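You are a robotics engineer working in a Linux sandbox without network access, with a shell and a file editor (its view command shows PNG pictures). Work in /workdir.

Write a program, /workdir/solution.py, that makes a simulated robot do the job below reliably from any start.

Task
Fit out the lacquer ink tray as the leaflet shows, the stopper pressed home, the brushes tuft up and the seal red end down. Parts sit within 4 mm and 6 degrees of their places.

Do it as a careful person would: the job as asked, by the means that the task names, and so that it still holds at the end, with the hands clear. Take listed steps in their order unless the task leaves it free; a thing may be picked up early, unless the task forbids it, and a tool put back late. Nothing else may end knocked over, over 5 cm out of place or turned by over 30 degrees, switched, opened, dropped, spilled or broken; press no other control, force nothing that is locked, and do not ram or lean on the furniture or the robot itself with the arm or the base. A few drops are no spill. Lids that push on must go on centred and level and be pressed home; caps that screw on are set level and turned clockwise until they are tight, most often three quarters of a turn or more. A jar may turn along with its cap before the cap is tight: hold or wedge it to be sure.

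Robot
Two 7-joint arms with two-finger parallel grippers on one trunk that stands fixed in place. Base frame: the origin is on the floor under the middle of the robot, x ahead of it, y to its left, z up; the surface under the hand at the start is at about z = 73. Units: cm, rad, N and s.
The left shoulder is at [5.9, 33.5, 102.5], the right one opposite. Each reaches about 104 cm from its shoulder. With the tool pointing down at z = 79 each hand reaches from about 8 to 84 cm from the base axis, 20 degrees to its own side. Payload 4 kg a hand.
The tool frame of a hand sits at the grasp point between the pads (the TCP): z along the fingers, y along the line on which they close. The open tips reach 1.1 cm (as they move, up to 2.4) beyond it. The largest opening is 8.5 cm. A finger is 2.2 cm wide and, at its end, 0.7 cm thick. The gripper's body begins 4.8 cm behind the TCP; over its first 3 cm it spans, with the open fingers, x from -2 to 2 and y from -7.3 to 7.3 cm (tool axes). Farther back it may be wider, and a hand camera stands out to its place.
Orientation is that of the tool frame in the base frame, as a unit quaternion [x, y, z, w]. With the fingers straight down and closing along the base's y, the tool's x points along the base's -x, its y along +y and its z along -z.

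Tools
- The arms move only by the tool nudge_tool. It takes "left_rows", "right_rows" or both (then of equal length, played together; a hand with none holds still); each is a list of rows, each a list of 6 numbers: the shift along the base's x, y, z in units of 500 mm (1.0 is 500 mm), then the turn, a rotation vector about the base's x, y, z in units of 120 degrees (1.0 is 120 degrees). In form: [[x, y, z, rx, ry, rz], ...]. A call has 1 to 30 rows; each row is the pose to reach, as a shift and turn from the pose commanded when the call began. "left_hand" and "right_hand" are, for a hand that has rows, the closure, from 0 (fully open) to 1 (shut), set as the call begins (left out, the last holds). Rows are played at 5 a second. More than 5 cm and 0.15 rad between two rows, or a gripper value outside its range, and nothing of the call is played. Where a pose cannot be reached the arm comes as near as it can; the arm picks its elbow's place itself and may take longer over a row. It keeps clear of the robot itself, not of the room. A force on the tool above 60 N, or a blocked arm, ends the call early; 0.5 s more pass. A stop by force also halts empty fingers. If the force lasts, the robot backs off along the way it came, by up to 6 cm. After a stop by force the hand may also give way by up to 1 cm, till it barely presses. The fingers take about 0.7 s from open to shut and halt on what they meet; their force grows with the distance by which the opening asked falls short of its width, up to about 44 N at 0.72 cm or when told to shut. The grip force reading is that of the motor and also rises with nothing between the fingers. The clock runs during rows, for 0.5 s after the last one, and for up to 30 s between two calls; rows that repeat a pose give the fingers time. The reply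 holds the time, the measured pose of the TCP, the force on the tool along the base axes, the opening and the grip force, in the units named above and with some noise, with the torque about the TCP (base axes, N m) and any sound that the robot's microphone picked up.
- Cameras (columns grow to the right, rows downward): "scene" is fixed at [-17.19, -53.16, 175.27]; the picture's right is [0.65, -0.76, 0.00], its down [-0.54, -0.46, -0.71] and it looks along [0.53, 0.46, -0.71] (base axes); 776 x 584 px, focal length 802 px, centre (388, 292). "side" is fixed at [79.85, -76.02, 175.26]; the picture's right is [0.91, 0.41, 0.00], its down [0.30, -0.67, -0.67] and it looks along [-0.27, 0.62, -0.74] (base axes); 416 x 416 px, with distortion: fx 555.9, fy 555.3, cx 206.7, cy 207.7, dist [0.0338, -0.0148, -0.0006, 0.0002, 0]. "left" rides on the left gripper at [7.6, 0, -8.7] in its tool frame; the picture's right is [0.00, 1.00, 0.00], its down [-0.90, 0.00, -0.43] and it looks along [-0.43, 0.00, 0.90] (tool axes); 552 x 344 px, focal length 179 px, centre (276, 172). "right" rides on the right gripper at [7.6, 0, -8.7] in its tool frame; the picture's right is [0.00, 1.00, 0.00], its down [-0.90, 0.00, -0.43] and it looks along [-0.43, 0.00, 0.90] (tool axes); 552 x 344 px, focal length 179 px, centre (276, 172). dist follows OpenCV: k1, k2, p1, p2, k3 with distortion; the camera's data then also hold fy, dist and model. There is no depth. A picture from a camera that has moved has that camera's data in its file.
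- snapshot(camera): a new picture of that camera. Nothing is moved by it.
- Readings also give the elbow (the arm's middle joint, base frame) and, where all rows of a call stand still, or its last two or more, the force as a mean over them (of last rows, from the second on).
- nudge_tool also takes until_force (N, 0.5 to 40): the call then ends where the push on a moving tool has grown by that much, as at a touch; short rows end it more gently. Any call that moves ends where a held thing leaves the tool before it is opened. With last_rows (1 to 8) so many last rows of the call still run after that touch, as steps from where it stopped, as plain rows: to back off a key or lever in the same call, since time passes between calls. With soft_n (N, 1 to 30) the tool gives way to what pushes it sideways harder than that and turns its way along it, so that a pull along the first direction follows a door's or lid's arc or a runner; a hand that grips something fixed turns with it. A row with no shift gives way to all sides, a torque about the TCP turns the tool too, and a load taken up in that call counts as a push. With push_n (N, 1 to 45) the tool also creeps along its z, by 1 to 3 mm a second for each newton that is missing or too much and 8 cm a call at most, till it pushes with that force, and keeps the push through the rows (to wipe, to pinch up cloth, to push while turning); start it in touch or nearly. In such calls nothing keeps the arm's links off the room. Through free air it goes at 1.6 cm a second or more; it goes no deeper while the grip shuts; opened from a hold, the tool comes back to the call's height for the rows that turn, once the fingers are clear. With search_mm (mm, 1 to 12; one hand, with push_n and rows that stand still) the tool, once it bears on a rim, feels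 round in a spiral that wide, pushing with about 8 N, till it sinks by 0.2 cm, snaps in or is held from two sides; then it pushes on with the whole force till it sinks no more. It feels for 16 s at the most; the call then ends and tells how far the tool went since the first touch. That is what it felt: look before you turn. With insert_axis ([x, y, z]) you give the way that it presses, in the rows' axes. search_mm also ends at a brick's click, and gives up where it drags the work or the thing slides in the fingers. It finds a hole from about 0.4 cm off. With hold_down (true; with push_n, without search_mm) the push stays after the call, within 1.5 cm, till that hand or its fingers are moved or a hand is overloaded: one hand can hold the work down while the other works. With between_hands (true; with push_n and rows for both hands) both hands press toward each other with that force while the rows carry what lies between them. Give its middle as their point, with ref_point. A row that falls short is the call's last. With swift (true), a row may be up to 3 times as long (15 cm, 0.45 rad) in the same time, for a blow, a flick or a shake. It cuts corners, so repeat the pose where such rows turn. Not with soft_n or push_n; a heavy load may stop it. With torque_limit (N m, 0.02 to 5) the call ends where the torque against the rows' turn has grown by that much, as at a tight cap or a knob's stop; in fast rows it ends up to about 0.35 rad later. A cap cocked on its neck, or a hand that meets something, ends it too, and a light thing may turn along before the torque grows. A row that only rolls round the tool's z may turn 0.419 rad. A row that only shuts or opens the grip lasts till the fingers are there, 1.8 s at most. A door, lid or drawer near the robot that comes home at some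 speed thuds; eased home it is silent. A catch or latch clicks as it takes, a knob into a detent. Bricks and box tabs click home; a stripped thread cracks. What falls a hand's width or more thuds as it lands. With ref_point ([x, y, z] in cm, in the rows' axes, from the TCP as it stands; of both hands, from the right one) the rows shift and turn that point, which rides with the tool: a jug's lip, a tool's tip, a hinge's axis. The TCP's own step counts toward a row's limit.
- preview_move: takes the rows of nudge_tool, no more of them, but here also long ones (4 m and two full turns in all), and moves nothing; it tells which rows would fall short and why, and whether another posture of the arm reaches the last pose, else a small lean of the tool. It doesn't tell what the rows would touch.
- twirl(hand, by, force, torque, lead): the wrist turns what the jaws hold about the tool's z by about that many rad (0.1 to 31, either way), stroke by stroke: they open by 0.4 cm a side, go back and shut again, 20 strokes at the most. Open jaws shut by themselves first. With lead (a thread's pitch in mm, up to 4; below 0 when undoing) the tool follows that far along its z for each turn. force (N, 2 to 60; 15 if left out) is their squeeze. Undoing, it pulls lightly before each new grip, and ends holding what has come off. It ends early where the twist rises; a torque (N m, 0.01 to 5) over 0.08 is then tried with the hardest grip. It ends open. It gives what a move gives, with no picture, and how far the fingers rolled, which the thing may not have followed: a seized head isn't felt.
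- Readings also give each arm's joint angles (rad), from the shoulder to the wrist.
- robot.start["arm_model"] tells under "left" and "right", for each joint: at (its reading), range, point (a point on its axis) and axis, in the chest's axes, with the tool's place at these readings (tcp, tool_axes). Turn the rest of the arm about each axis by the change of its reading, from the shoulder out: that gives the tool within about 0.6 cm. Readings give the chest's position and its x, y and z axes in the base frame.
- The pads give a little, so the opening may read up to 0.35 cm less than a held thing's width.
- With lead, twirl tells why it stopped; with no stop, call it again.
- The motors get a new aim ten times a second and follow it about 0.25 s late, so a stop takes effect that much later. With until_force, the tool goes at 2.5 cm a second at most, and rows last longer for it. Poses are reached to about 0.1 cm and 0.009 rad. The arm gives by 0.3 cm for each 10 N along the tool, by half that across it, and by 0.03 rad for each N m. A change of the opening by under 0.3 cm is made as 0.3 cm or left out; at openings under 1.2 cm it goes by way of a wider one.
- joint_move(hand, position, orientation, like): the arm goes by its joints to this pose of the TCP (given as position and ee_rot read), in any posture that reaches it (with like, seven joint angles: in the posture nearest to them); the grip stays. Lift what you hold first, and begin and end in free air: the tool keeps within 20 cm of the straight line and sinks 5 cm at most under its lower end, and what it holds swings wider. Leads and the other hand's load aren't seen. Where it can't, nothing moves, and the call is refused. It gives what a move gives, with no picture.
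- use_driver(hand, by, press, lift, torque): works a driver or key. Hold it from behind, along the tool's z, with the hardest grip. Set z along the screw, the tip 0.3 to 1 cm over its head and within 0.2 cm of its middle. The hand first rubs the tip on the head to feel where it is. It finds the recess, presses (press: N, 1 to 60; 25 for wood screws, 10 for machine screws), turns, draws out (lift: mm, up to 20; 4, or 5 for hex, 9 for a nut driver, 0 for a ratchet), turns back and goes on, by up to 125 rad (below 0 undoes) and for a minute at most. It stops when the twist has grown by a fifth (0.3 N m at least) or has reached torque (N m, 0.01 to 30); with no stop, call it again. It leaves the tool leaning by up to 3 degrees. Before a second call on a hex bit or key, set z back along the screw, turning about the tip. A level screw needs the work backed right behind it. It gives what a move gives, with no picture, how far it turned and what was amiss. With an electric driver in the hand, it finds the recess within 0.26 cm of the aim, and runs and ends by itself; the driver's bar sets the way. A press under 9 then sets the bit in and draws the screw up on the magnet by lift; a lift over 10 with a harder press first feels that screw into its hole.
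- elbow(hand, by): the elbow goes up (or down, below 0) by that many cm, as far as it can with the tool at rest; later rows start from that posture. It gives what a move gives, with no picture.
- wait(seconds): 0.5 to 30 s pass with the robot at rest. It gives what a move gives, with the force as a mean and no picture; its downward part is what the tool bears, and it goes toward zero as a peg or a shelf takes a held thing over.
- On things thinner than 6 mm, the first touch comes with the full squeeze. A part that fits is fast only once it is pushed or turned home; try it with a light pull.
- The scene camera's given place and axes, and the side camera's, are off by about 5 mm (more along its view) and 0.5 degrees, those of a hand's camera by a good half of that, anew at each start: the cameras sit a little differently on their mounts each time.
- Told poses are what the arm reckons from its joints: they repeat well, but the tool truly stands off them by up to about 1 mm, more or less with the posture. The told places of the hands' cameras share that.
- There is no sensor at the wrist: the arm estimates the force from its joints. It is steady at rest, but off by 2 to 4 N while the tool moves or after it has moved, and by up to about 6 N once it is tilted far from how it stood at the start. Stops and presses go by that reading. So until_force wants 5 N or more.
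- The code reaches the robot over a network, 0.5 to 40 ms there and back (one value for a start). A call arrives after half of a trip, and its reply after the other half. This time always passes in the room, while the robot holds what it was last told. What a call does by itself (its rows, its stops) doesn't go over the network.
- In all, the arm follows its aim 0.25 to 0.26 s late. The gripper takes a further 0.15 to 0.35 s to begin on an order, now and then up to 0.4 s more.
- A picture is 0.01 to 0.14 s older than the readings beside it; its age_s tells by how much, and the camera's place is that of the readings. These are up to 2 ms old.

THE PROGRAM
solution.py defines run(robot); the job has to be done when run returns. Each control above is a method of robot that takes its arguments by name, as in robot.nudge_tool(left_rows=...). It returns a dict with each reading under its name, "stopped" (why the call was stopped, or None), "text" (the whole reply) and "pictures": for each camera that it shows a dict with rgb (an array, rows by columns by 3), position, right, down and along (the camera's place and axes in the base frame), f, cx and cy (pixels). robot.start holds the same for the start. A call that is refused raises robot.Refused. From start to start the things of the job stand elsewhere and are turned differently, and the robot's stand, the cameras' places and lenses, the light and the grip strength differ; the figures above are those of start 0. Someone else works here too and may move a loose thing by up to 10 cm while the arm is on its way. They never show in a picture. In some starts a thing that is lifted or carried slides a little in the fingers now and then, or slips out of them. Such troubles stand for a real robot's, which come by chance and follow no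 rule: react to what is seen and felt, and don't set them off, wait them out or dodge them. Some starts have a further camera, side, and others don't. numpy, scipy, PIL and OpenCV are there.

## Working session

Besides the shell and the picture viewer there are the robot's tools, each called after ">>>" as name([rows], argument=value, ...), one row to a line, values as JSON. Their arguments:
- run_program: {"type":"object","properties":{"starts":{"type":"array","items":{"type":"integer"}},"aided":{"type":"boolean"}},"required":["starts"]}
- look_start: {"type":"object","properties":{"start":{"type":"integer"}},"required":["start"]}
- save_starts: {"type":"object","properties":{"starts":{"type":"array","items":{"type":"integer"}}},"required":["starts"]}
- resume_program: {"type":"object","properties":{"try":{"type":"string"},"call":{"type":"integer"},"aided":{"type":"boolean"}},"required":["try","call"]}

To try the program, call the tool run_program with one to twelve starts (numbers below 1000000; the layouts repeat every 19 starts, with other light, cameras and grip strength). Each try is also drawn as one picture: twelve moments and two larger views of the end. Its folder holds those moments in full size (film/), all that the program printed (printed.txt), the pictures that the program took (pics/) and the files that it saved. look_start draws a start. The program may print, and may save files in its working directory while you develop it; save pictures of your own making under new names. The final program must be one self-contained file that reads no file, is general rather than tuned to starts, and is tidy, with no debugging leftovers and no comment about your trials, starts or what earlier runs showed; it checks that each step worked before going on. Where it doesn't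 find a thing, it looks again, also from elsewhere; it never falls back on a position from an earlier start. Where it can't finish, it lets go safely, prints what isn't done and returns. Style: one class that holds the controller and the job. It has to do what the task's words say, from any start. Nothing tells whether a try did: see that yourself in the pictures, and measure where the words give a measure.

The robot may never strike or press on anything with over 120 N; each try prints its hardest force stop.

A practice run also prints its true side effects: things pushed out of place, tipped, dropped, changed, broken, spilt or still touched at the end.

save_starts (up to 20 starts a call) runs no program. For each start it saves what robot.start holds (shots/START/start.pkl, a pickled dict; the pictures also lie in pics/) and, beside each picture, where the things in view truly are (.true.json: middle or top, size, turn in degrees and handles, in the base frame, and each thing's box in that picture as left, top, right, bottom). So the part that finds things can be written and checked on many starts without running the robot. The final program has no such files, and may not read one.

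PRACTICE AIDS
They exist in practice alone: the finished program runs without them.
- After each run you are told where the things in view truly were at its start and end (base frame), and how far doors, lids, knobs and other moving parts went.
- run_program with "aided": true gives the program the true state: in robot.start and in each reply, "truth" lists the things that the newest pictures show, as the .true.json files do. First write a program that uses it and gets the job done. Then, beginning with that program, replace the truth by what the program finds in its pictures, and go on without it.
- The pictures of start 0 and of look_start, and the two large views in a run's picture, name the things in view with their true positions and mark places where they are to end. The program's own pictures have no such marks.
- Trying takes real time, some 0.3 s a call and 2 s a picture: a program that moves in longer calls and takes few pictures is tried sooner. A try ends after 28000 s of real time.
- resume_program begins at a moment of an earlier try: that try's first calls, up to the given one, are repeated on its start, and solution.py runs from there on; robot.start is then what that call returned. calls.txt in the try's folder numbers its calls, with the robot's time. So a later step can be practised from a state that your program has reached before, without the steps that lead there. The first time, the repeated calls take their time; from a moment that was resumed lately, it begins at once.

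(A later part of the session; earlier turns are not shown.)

View /workdir/v/a.png

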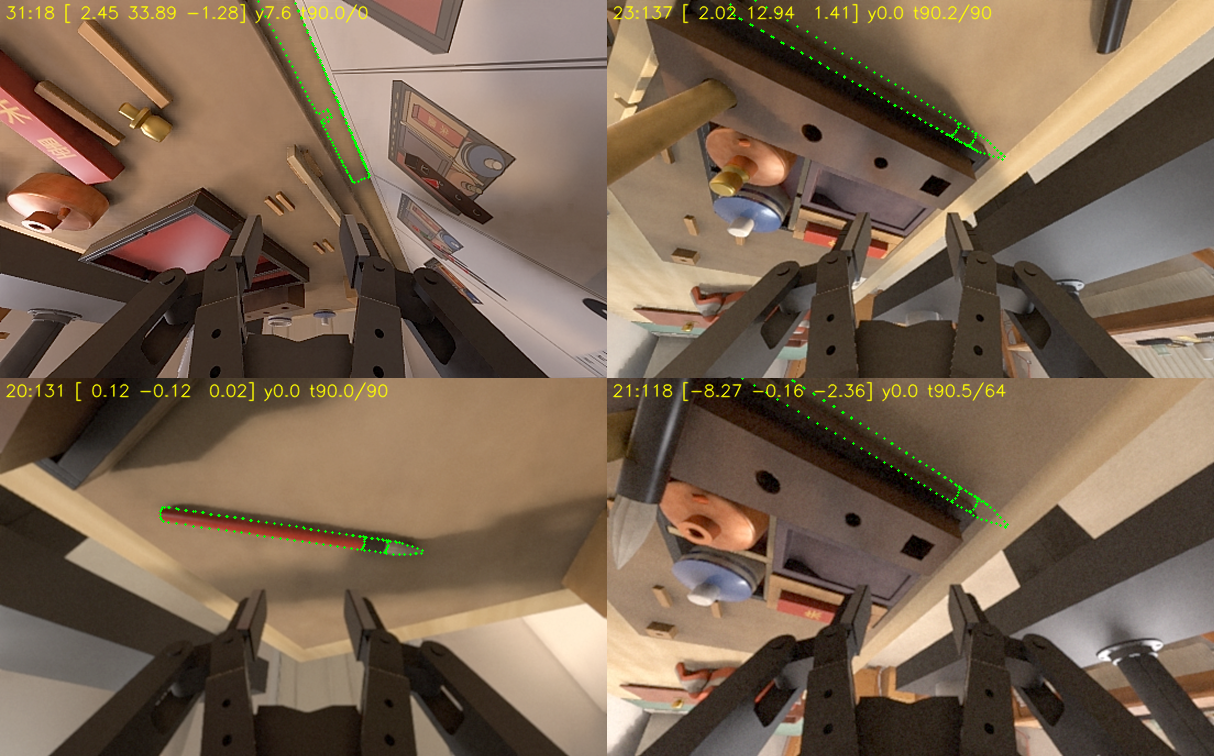

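```bash
cd /workdir && ls && wc -l src/*.py hooks.py mock.py replay.py && cat build.sh && cat src/a_geometry.py src/b_models.py
```

```text
build.sh
colours.pkl
dev.py
exp_base.py
hooks.py
lg.sh
mock.py
mont.py
mounts.pkl
o1.txt
o2.txt
old
pics
replay.py
runs
shots
solution.py
src
start0
t_b.py
t_c.py
t_cal.py
t_ev.py
t_find.py
t_plan.py
t_tray.py
truth.py
util.py
v
   286 src/a_geometry.py
   185 src/b_models.py
   135 src/c_vision.py
   215 src/d_finder.py
   116 src/e_planner.py
   686 src/f_job.py
   118 hooks.py
   148 mock.py
    50 replay.py
  1939 total
#!/bin/bash
# ./build.sh final | ./build.sh CHEAT LIMIT TRIES
cd /workdir; cat src/*.py > solution.py
if [ "$1" != final ]; then cat hooks.py >> solution.py; echo "CHEAT, LIMIT, TRIES = $1, $2, $3" >> solution.py; fi
python -c "import ast;ast.parse(open('solution.py').read())" && wc -l solution.py
"""Fits out the lacquer ink tray as its leaflet shows.

Every part is modelled by convex solids and found by fitting that model to pictures of the hand
cameras. A planner picks a grasp that is clear both where the part lies and where it belongs,
each part is set in by touch, and every step is checked before the next one begins.
Lengths are in cm, angles in degrees unless said otherwise, and a pose is a 4 x 4 matrix.
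"""
import functools
import itertools
from types import SimpleNamespace

import cv2
import numpy as np
from scipy.spatial.transform import Rotation


# ---------------------------------------------------------------------------------- geometry

def shift(x=0.0, y=0.0, z=0.0):
    pose = np.eye(4)
    pose[:3, 3] = x, y, z
    return pose


def turn(axis, degrees):
    pose = np.eye(4)
    i, j = {"x": (1, 2), "y": (2, 0), "z": (0, 1)}[axis]
    cos, sin = np.cos(np.radians(degrees)), np.sin(np.radians(degrees))
    pose[i, i], pose[i, j], pose[j, i], pose[j, j] = cos, -sin, sin, cos
    return pose


def rigid(steps):
    """Poses from six numbers each: a shift and a rotation vector (rad)."""
    steps = np.asarray(steps, float)
    poses = np.zeros(steps.shape[:-1] + (4, 4))
    poses[..., :3, :3] = Rotation.from_rotvec(steps[..., 3:]).as_matrix()
    poses[..., :3, 3] = steps[..., :3]
    poses[..., 3, 3] = 1.0
    return poses


def stepped(pose, steps, about=None):
    """The pose shifted along the base axes and turned about a point, its origin by default."""
    about = pose[:3, 3] if about is None else about
    return shift(*about) @ rigid(steps) @ shift(*-about) @ pose


def difference(start, end):
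    """The step that leads from one pose to another."""
    rotation = Rotation.from_matrix(end[:3, :3] @ start[:3, :3].T)
    return np.r_[end[:3, 3] - start[:3, 3], rotation.as_rotvec()]


def flat(pose, height):
    """The level pose at this height that has the same place and bearing."""
    return shift(*pose[:2, 3], height) @ turn("z", np.degrees(np.arctan2(pose[1, 0], pose[0, 0])))


def inverse(pose):
    return np.linalg.inv(pose)


def carry(pose, points):
    """Points taken through one pose, or through each of a stack of poses."""
    moved = points @ np.swapaxes(pose[..., :3, :3], -1, -2)
    return moved + (pose[:, None, :3, 3] if pose.ndim > 2 and points.ndim > 1 else pose[..., :3, 3])


def unit(vectors):
    return vectors / np.maximum(np.linalg.norm(vectors, axis=-1, keepdims=True), 1e-9)


def angle(one, other):
    return np.degrees(np.arccos(np.clip(unit(one) @ unit(other), -1.0, 1.0)))


def prism(lower, upper, material):
    """The convex solid between two rings of corners, each running counter-clockwise."""
    corners = np.vstack([lower, upper]).astype(float)
    lower, upper = np.split(corners, 2)
    sides = np.cross(np.roll(lower + upper, -1, 0) - lower - upper, upper - lower)
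    top = np.cross(lower[1] - lower[0], lower[2] - lower[1])
    normals = unit(np.vstack([sides, top, -top]))
    return SimpleNamespace(corners=corners, normals=normals, material=material,
                           offsets=(corners @ normals.T).max(0))


def box(xs, ys, zs, material):
    ring = [(xs[0], ys[0]), (xs[1], ys[0]), (xs[1], ys[1]), (xs[0], ys[1])]
    return prism([(*p, zs[0]) for p in ring], [(*p, zs[1]) for p in ring], material)


def block(width, length, zs, material, at=(0.0, 0.0)):
    return box(at[0] + np.array([-0.5, 0.5]) * width, at[1] + np.array([-0.5, 0.5]) * length,
               zs, material)


def drum(radii, zs, material, at=(0.0, 0.0)):
    """An upright cylinder, or with two radii a cone."""
    radii = np.broadcast_to(radii, 2)
    count = 24 if radii.max() > 1.0 else 16
    phase = np.arange(count) * 2 * np.pi / count
    ring = np.c_[np.cos(phase), np.sin(phase), np.zeros(count)] / np.cos(np.pi / count) ** 0.5
    return prism(*(ring * r + (*at, z) for r, z in zip(radii, zs)), material)


def wedge(xs, ring, material):
    """A solid with this outline in y and z."""
    return prism(*([(x, *p) for p in ring] for x in xs), material)


def hoop(inner, outer, zs, material, count=20):
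    """A round wall, made of straight pieces."""
    pieces = []
    for a, b in zip(range(count), range(1, count + 1)):
        ring = [r * np.exp(2j * np.pi * k / count) / np.cos(np.pi / count) ** 0.5
                for r, k in ((inner, a), (outer, a), (outer, b), (inner, b))]
        pieces.append(prism(*([(p.real, p.imag, z) for p in ring] for z in zs), material))
    return pieces


def placed(pose, solids):
    result = []
    for solid in solids:
        normals = solid.normals @ pose[:3, :3].T
        result.append(SimpleNamespace(corners=carry(pose, solid.corners), normals=normals,
                                      offsets=solid.offsets + normals @ pose[:3, 3],
                                      material=solid.material))
    return result


def clearance(points, solids, limit=3.0):
    """How far each point is from the solids, up to a limit; below 0 it is inside one."""
    result = np.full(len(points), float(limit))
    low, high = points.min(0) - limit, points.max(0) + limit
    for solid in solids:
        if (solid.corners.max(0) > low).all() and (solid.corners.min(0) < high).all():
            result = np.minimum(result, (solid.normals @ points.T - solid.offsets[:, None]).max(0))
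    return result


def strike(solid, origin, rays):
    """How far along each ray the solid is met (inf for a miss), and on which face."""
    slope = (solid.normals @ rays.T) + 1e-12
    reach = (solid.offsets - solid.normals @ origin)[:, None] / slope
    enter = np.where(slope < 0, reach, -np.inf)
    near, far = enter.max(0), np.where(slope > 0, reach, np.inf).min(0)
    return np.where((near < far) & (near > 0), near, np.inf), enter.argmax(0)


def edge_points(solids, spacing):
    """Points along all edges of the solids, with the direction and the length that each stands for."""
    rows = []
    for solid in solids:
        lower, upper = np.split(solid.corners, 2)
        for a, b in zip(np.vstack([lower, upper, lower]),
                        np.vstack([np.roll(lower, -1, 0), np.roll(upper, -1, 0), upper])):
            length = np.linalg.norm(b - a)
            if length > 0.04:
                count = int(length / spacing + 0.987)
                for share in (np.arange(count) + 0.5) / count:
                    rows.append([*(a + share * (b - a)), *((b - a) / length), length / count])
    rows = np.array(rows)
    rows = rows[clearance(rows[:, :3], solids) > -0.004]
    return SimpleNamespace(points=rows[:, :3], along=rows[:, 3:6], length=rows[:, 6])


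def face_points(solids, spacing):
    """Points spread evenly over the outside of the solids, with their normals and materials."""
    rows = []
    for solid in solids:
        lower, upper = np.split(solid.corners, 2)
        sides = np.stack([lower, np.roll(lower, -1, 0), np.roll(upper, -1, 0), upper], 1)
        for ring, normal in zip([*sides, upper, lower], solid.normals):
            rows += [[*ring[0], *(b - ring[0]), *(c - b), *normal, MATERIALS.index(solid.material)]
                     for b, c in zip(ring[1:], ring[2:])]
    rows = np.array(rows)
    counts = np.linalg.norm(np.cross(rows[:, 3:6], rows[:, 6:9]), axis=1) / (2 * spacing ** 2)
    numbers = np.arange(int(counts.sum())) + 0.5
    pick = np.searchsorted(counts.cumsum(), numbers)
    rows, out = rows[pick], np.sqrt((counts.cumsum()[pick] - numbers) / counts[pick])[:, None]
    points = rows[:, :3] + out * (rows[:, 3:6] + (numbers * 0.618034 % 1)[:, None] * rows[:, 6:9])
    bare = clearance(points + 0.001 * rows[:, 9:12], solids) > 0
    return SimpleNamespace(points=points[bare], normals=rows[bare, 9:12], materials=rows[bare, 12].astype(int),
                           area=spacing ** 2)


def model_of(solids, spacing):
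    corners = np.vstack([solid.corners for solid in solids])
    return SimpleNamespace(solids=solids, corners=corners, middle=(corners.min(0) + corners.max(0)) / 2,
                           size=np.ptp(corners, axis=0), edges=edge_points(solids, spacing),
                           faces=face_points(solids, spacing))


# A relief is a map of the greatest height of the solids over each cell of the working area.
CELL, RELIEF_ORIGIN, RELIEF_SHAPE = 0.1, np.array([10.0, -70.0]), np.array([1000, 1400])


def relief_of(solids, onto=None):
    relief = np.zeros(RELIEF_SHAPE, np.float32) if onto is None else onto.copy()
    for solid in solids:
        low, high = cells(solid.corners.min(0)), cells(solid.corners.max(0)) + 1
        xs, ys = (RELIEF_ORIGIN[k] + CELL * (np.arange(low[k], high[k], dtype=np.float32) + 0.5) for k in (0, 1))
        top, bottom = np.inf, -np.inf
        for (nx, ny, nz), offset in zip(solid.normals, solid.offsets):
            level = ((offset - nx * xs)[:, None] - ny * ys) / (nz if abs(nz) > 1e-4 else 1e-4)
            top, bottom = (top, np.maximum(bottom, level)) if nz < -1e-4 else (np.minimum(top, level), bottom)
        window = relief[low[0]:high[0], low[1]:high[1]]
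        window[:] = np.where(top > bottom, np.maximum(window, top), window)
    return relief


def cells(points):
    return np.clip(((points[..., :2] - RELIEF_ORIGIN) / CELL).astype(int), 0, RELIEF_SHAPE - 1)


def heights(relief, points):
    index = cells(points)
    return relief[index[..., 0], index[..., 1]]


def headroom(relief, points):
    """How far each set of points can sink before it meets the relief."""
    return (points[..., 2] - heights(relief, points)).min(-1)


def widened(relief, margin):
    """The relief with everything grown sideways by the margin, or below 0 shrunk."""
    width = 2 * round(abs(margin) / CELL) + 1
    return (cv2.dilate if margin > 0 else cv2.erode)(relief, np.ones((width, width), np.uint8))


# ------------------------------------------------------------------------------------ the arms

SIDE = {"left": 1.0, "right": -1.0}
SHOULDER = np.array([6.0, 33.0, 102.48])
UPPER_ARM, FOREARM, WRIST = 42.08, 31.43, 30.95
LINK_OFFSETS = 1.18, -1.29
JOINT_LIMITS = np.array([[-3.05, -2.2, -3.05, 0.035, -3.05, -2.04, -3.05],
                         [3.05, 2.2, 3.05, 2.53, 3.05, 2.04, 3.05]])
SWIVELS = np.radians(np.arange(-10, 61, 10.0))
DOWN = np.diag([-1.0, 1.0, -1.0, 1.0])


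def mirrored(hand, pose):
    """The right arm is the mirror image of the left one."""
    mirror = np.diag([1.0, SIDE[hand], 1.0, 1.0])
    return mirror @ pose @ mirror


def postures(hand, tools):
    """For each pose of the tool the most comfortable joint angles, and how awkward even these are."""
    tools = mirrored(hand, tools)[..., None, :3, :]
    up, tool_x, tool_z = np.array([0.0, 0.0, 1.0]), tools[..., 0], tools[..., 2]
    line = aim = tools[..., 3] - WRIST * tool_z - SHOULDER + np.zeros((len(SWIVELS), 1))
    for _ in range(3):
        span = np.linalg.norm(aim, axis=-1, keepdims=True)
        way = aim / span
        outward = unit(np.cross(up, way))
        bulge = np.cos(SWIVELS)[:, None] * np.cross(way, outward) + np.sin(SWIVELS)[:, None] * outward
        cosine = np.clip((UPPER_ARM ** 2 + span ** 2 - FOREARM ** 2) / (2 * UPPER_ARM * span), -1, 0.9999)
        upper = cosine * way + np.sqrt(1 - cosine ** 2) * bulge
        fore = unit(aim - UPPER_ARM * upper)
        axis2, axis4 = unit(np.cross(up, upper)), unit(np.cross(bulge, way))
        aim = line - LINK_OFFSETS[0] * axis2 - LINK_OFFSETS[1] * axis4
    axis6 = unit(np.cross(fore, tool_z))

    def swing(a, b, axis):
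        return np.arctan2((np.cross(a, b) * axis).sum(-1), (a * b).sum(-1))

    joints = np.stack([-np.arctan2(upper[..., 1], upper[..., 0]), np.arccos(upper[..., 2]),
                       swing(axis2, axis4, upper), swing(upper, fore, axis4),
                       swing(axis4, axis6, fore), swing(fore, tool_z, axis6),
                       swing(np.cross(axis6, tool_z), -tool_x, tool_z)], -1)
    room = np.minimum(joints - JOINT_LIMITS[0], JOINT_LIMITS[1] - joints)
    cost = (1.5 * (SWIVELS - 0.35) ** 2 + 6 * (np.maximum(0.45 - room, 0) ** 2).sum(-1)
            + 6 * np.maximum(0.3 - joints[..., 1], 0) ** 2 + 10 * np.maximum(0.6 - joints[..., 5], 0) ** 2
            + 2 * np.maximum(abs(joints[..., 4]) - 0.9, 0) ** 2)
    cost[(room.min(-1) < 0.1) | (span[..., 0] > UPPER_ARM + FOREARM - 0.7) | (joints[..., 1] < 0.1)] = np.inf
    return np.take_along_axis(joints, cost.argmin(-1)[..., None, None], -2)[..., 0, :], cost.min(-1)


def upright(x, y, z, yaw=0.0, lean=0.0):
    """A pose of the tool that points down, leaning away from its camera's side by the lean."""
    return shift(x, y, z) @ turn("z", yaw) @ turn("y", -lean) @ DOWN


# ------------------------------------------------------------------------------------- models
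# The tray's frame has its origin on the board under the tray's middle, x to the right and y away
# from the robot. A part's frame has its origin under the part's middle.

TABLE_HEIGHT, BOARD, FLOOR, WALL = 73.0, 0.9, 0.6, 2.0
SLOT_X, SLOT_Y = -2.4, 2.5
HOLE_DEPTH = 2.8

# How each material looks beside the board: its brightness, redness and yellowness (all logarithmic),
# and the spreads of its brightness, saturation and hue.
COLOURS = {
    "other": (0.0, 0.1, 0.1, 0.9, 0.35, 0.3),
    "board": (0.0, 0.14, 0.19, 0.22, 0.04, 0.016),
    "table": (0.5, 0.09, 0.21, 0.25, 0.06, 0.018),
    "paper": (0.5, 0.01, 0.0, 0.4, 0.08, 0.05),
    "gripper": (-0.65, 0.01, -0.01, 0.6, 0.07, 0.08),
    "lacquer": (-1.0, 0.11, 0.01, 0.45, 0.16, 0.08),
    "red lacquer": (-0.46, 0.87, 0.09, 0.3, 0.2, 0.05),
    "beech": (0.0, 0.26, 0.39, 0.28, 0.06, 0.02),
    "paulownia": (0.25, 0.09, 0.22, 0.28, 0.05, 0.02),
    "stone": (-0.45, 0.14, -0.09, 0.45, 0.04, 0.055),
    "wood": (0.1, 0.25, 0.36, 0.5, 0.075, 0.022),
    "white": (0.36, 0.001, 0.0, 0.35, 0.05, 0.05),
    "paste": (-0.59, 1.0, 0.04, 0.25, 0.12, 0.05),
    "cobalt": (-0.25, -0.22, -0.45, 0.25, 0.13, 0.05),
    "copper": (-0.11, 0.49, 0.38, 0.42, 0.15, 0.045),
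    "hole": (-1.6, 0.3, 0.15, 0.35, 0.17, 0.12),
    "brass": (-0.2, 0.23, 0.75, 0.45, 0.22, 0.04),
    "vermilion": (-0.3, 0.83, 0.17, 0.35, 0.18, 0.09),
    "walnut": (-0.65, 0.28, 0.23, 0.33, 0.09, 0.04),
    "ebony": (-0.9, 0.18, 0.2, 0.35, 0.1, 0.04),
    "horn": (-1.0, 0.16, 0.13, 0.4, 0.12, 0.06),
    "jade": (0.05, -0.21, 0.24, 0.28, 0.05, 0.055),
    "bamboo": (0.05, 0.2, 0.47, 0.25, 0.06, 0.022),
}
MATERIALS = list(COLOURS)
BOARD_COLOUR = -1.15, 0.26, 0.25
RACK_BASE = block(17.0, 3.0, (0.0, 0.4), "beech", (23.0, 14.0))
CLUTTER = box((-80.0, -40.0), (-16.0, 44.0), (0.0, 7.0), "other")


def tray_solids():
    """The floor, the walls, and the linings that have the slots for the dividers."""
    height, slot = (FLOOR, WALL - 0.05), 0.35
    solids = [box((-9.3, 9.3), (-9.5, 9.5), (0.0, FLOOR), "lacquer"),
              box((-8.6, 8.6), (-8.8, 8.8), (0.1, FLOOR + 0.002), "red lacquer")]
    solids += [box(xs, (-9.5, 9.5), height, "lacquer") for xs in ((-9.3, -8.9), (8.5, 9.3))]
    solids += [box((-9.3, 9.3), ys, height, "lacquer") for ys in ((-9.5, -9.1), (9.1, 9.5))]
    solids.append(box((4.1, 4.5), (-8.7, 8.7), height, "lacquer"))
    for ys in ((-9.2, -8.7), (8.7, 9.2)):
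        solids += [box(xs, ys, height, "lacquer") for xs in ((-8.5, SLOT_X - slot), (SLOT_X + slot, 8.5))]
    for xs in ((-9.0, -8.5), (3.7, 4.2)):
        solids += [box(xs, ys, height, "lacquer") for ys in ((-9.2, SLOT_Y - slot), (SLOT_Y + slot, 9.2))]
    return solids


def fixture_solids():
    """The board's rack, cleats and stopper block."""
    solids = [block(17.0, 3.0, (0.0, 3.2), "beech", (23.0, 14.0)),
              block(1.8, 1.8, (0.0, 1.2), "beech", (-27.6, 15.0))]
    solids += [block(4.0, 0.6, (0.0, 0.8), "beech", (-17.0, y)) for y in (8.5, 13.5)]
    solids += [block(2.4, 0.4, (0.0, 0.5), "beech", (x * reach, y + side))
               for y, reach in ((14.0, 4.5), (18.0, 7.1)) for x in (-1, 1) for side in (-0.55, 0.55)]
    return solids


def ground_solids():
    """The board, the table, and the room that the leaflet takes."""
    return [box((-33.0, 33.0), (-12.0, 20.0), (-BOARD, 0.0), "board"),
            box((-80.0, 39.0), (-16.0, 44.0), (-4.0, -BOARD), "table"),
            wedge((-21.0, 21.0), [(22.1, -BOARD), (41.5, -BOARD), (38.0, 25.6), (37.2, 25.6)], "paper")]


def gripper_solids(gap):
    """The gripper and the wrist in the tool's frame; the two pads come first."""
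    tip, half = fingertip(gap), gap / 2
    outline = [(-1.1, tip - 3.75), (1.1, tip - 3.75), (1.1, tip - 0.4), (0.7, tip), (-0.7, tip), (-1.1, tip - 0.4)]
    knuckle = (5.9 + 0.16 * gap, -5.8 - 0.3 * gap)
    finger = [prism(*([(x, y, z) for x, z in outline] for y in (half + 0.7, half)), "gripper"),
              box((-0.8, 0.8), (half + 0.7, half + 1.3), (tip - 4.2, tip - 0.6), "gripper"),
              wedge((-1.4, 1.4), [(half + 0.1, tip - 4.9), (half + 3.0, tip - 4.9), (half + 2.9, tip - 3.7),
                                  (half + 1.2, tip - 2.9), (half + 0.1, tip - 3.7)], "gripper"),
              wedge((-1.95, 1.95), [(0.6, -9.0), (knuckle[0], knuckle[1] - 1.0), (knuckle[0], knuckle[1] + 0.5),
                                    (half + 2.9, tip - 4.2), (half + 0.1, tip - 3.9), (0.6, -5.5)], "gripper")]
    pairs = zip(finger, placed(turn("z", 180), finger))
    return [solid for pair in pairs for solid in pair] + [
        prism([(-3.1, -4.2, -9.5), (3.1, -4.2, -9.5), (3.1, 4.2, -9.5), (-3.1, 4.2, -9.5)],
              [(-2.0, -3.2, -4.8), (2.0, -3.2, -4.8), (2.0, 3.2, -4.8), (-2.0, 3.2, -4.8)], "gripper"),
        drum(3.9, (-24.0, -9.5), "gripper"), drum(5.2, (-37.0, -24.0), "gripper"),
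        box((3.7, 9.5), (-1.3, 1.3), (-11.8, -7.7), "gripper"),
        box((3.0, 7.4), (-4.6, 4.6), (-16.0, -13.5), "gripper"),
        box((-5.6, -3.1), (-1.5, 1.5), (-11.3, -7.8), "gripper")]


def fingertip(gap):
    """How far the fingers reach beyond the tool's point at this opening."""
    return np.sqrt(5.71 ** 2 - (gap / 2 - 0.49) ** 2) - 3.2


def pinch(width, xs, zs, frame=np.eye(4), span=(-30.0, 30.0)):
    """Two sides of a part that the pads can take, closing along the frame's y.

    They bear on the rectangle of xs and zs, and must themselves stay within the span of z.
    """
    return SimpleNamespace(width=width, xs=xs, zs=zs, frame=frame, span=span)


def kit():
    """The tray and its parts, in the order in which they are looked for.

    A part has its seat in the frame of its host, goes in by its depth, and is the same after
    1 / turns of a full turn. It can lie in any of its attitudes, the usual one first, and is easily
    taken for its twins. The fingers should take it near its balance point, the more so the heavier it is.
    """
    def part(solids, host, seat, depth, turns, pinches, attitudes=(), twins=(), face=2, heft=0.15, balance=None,
             spacing=0.3):
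        model = model_of(solids, spacing)
        centre = model.middle if balance is None else np.array([0.0, 0.0, balance])
        return SimpleNamespace(
            **vars(model), host=host, seat=seat, depth=depth, pinches=pinches, heft=heft, face=np.eye(3)[face],
            symmetries=np.array([turn("z", 360 * k / turns) for k in range(turns)]), attitudes=[np.eye(4), *attitudes],
            twins=[shift(*centre) @ twin @ shift(*-centre) for twin in twins], balance=centre)

    def divider(length, notch_at, bridge, seat, turns):
        solids = [box((-length / 2, notch_at - 0.36), (-0.29, 0.29), (0.0, 1.4), "paulownia"),
                  box((notch_at + 0.36, length / 2), (-0.29, 0.29), (0.0, 1.4), "paulownia"),
                  block(0.74, 0.58, bridge, "paulownia", (notch_at, 0.0))]
        return part(solids, "tray", seat, 1.4, turns, [pinch(0.6, (-length / 2, length / 2), (0.0, 1.4))],
                    [turn("x", 90)], flips[1:2] if turns == 2 else flips, face=1, heft=0.3)

    def dish(floor, inner, zs, material, seat_x, turns, **more):
        walls = [box(xs, (-5.28, 5.28), zs, material) for xs in ((-2.77, -inner[0]), (inner[0], 2.77))]
        walls += [box((-inner[0], inner[0]), ys, zs, material) for ys in ((-5.28, -inner[1]), (inner[1], 5.28))]
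        return part([floor, *walls], "tray", shift(seat_x, -3.25, FLOOR), 1.4, turns,
                    [pinch(5.58, (-5.28, 5.28), (0.0, zs[1]), across)], spacing=0.4, **more)

    def brush(radius, ferrule, belly, length, material, seat_y):
        solids = [drum(radius, (0.0, ferrule), material), drum(radius, (ferrule, ferrule + 1.5), "horn"),
                  drum(radius, (ferrule + 1.5, belly), "white"), drum((radius, 0.08), (belly, length), "white")]
        return part(solids, "stand", shift(0, seat_y, 3.6 - HOLE_DEPTH), HOLE_DEPTH, 24,
                    [pinch(2 * radius, (0.0, 0.0), (0.0, ferrule), span=(0.0, ferrule))], [turn("y", 90)],
                    face=0, balance=6.0, spacing=0.45)

    across, flips = turn("z", 90), [turn(axis, 180) for axis in "zxy"]
    basin = wedge((-2.2, 2.2), [(-4.7, 0.0), (4.7, 0.0), (4.7, 1.3), (1.7, 2.2), (-4.7, 2.2)], "stone")
    spout = placed(shift(1.6, 0.0, 2.15) @ turn("y", 40), [drum((0.24, 0.15), (0.0, 1.45), "copper")])
    holes = [block(1.7, 1.7, (3.59, 3.603), "hole", (0.0, -6.3))]
    holes += [drum(radius, (3.59, 3.603), "hole", (0.0, y)) for radius, y in ((0.63, 6.3), (0.53, 2.1), (0.43, -2.1))]
    return {
        "tray": part(tray_solids(), None, None, 0.0, 1, [], spacing=0.7),
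        "stand": part([block(3.76, 17.0, (0.0, 3.6), "walnut"), *holes], "tray", shift(6.5, 0, FLOOR), 1.4, 1,
                      [pinch(3.8, (-8.5, 8.5), (0.0, 3.6), across)], twins=flips[:1], heft=0.5, spacing=0.4),
        "inkstone": dish(basin, (2.2, 4.7), (0.0, 2.48), "stone", 0.8, 1, twins=flips[:1], heft=1.2),
        "rest": dish(block(5.54, 10.56, (0.0, 1.9), "wood"), (1.25, 4.37), (1.9, 2.38), "wood", -5.6, 2, heft=0.5),
        "pot": part([drum(2.6, (0.1, 1.4), "white"), drum(2.3, (0.0, 0.1), "white"), drum(2.1, (1.3, 1.403), "paste"),
                     *hoop(2.1, 2.6, (1.4, 2.47), "white")], "tray", shift(-5.6, 5.75, FLOOR), 1.4, 24,
                    [pinch(5.2, (0.0, 0.0), (0.1, 2.47))], heft=0.5),
        "lid": part([drum((1.9, 2.05), (0.0, 0.5), "white"), drum(2.6, (0.5, 0.8), "cobalt"),
                     drum((2.6, 0.73), (0.8, 1.28), "cobalt"), drum(0.73, (1.28, 2.5), "white")],
                    "pot", shift(z=1.97), 0.5, 24, [pinch(1.48, (0.0, 0.0), (1.3, 2.5), span=(1.35, 30.0))], heft=0.5),
        "dropper": part([drum(2.5, (0.0, 2.15), "copper"), drum((2.45, 0.8), (2.15, 2.5), "copper"),
                         drum(0.8, (2.5, 3.5), "copper"), drum(0.4, (3.49, 3.503), "hole"), *spout],
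                        "tray", shift(0.8, 5.75, FLOOR), 1.4, 1,
                        [pinch(1.6, (0.0, 0.0), (2.5, 3.5), turn("z", yaw), (2.6, 30.0)) for yaw in (0, -30, 30)],
                        twins=[turn("z", yaw) for yaw in range(24, 360, 24)], heft=0.5, balance=2.0, spacing=0.25),
        "seal": part([block(1.58, 1.58, (0.003, 6.2), "jade"), block(1.5, 1.5, (0.0, 0.03), "paste")],
                     "stand", shift(0, -6.3, 3.6 - HOLE_DEPTH), HOLE_DEPTH, 4, [pinch(1.6, (-0.8, 0.8), (0.0, 6.2))],
                     [turn("y", 90)], flips[1:2], spacing=0.25),
        "ink stick": part([block(2.18, 8.38, (0.0, 1.49), "vermilion")], "rest", shift(z=1.9), 0.5, 1,
                          [pinch(2.2, (-4.19, 4.19), (0.0, 1.49), across),
                           pinch(1.5, (-4.19, 4.19), (-1.09, 1.09), shift(z=0.745) @ across @ turn("x", 90))],
                          [turn("y", 90), turn("x", 90)], flips, heft=0.3),
        "bamboo brush": brush(0.6, 13.5, 16.7, 19.1, "bamboo", 6.3),
        "black brush": brush(0.5, 12.4, 14.9, 17.4, "ebony", 2.1),
        "red brush": brush(0.4, 11.45, 13.85, 15.7, "vermilion", -2.1),
        "long divider": divider(17.98, SLOT_Y, (0.7, 1.4), shift(SLOT_X, 0, FLOOR) @ turn("z", 90), 1),
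        "short divider": divider(12.78, 0.0, (0.0, 0.7), shift(SLOT_X, SLOT_Y, FLOOR), 2),
        "stopper": part([drum(0.35, (0.0, 0.9), "brass"), drum(0.75, (0.9, 1.1), "brass"), drum(0.65, (1.1, 2.35), "brass")],
                        "dropper", shift(z=2.6), 0.9, 24, 
                        [pinch(1.3, (0.0, 0.0), (1.3, 2.1), span=(1.0, 30.0)),
                         pinch(2.35, (0.0, 0.0), (0.0, 0.0), shift(z=1.175) @ turn("x", 90))],
                        [turn("y", -94)], flips[1:2], face=0, balance=1.7, spacing=0.14),
    }
```

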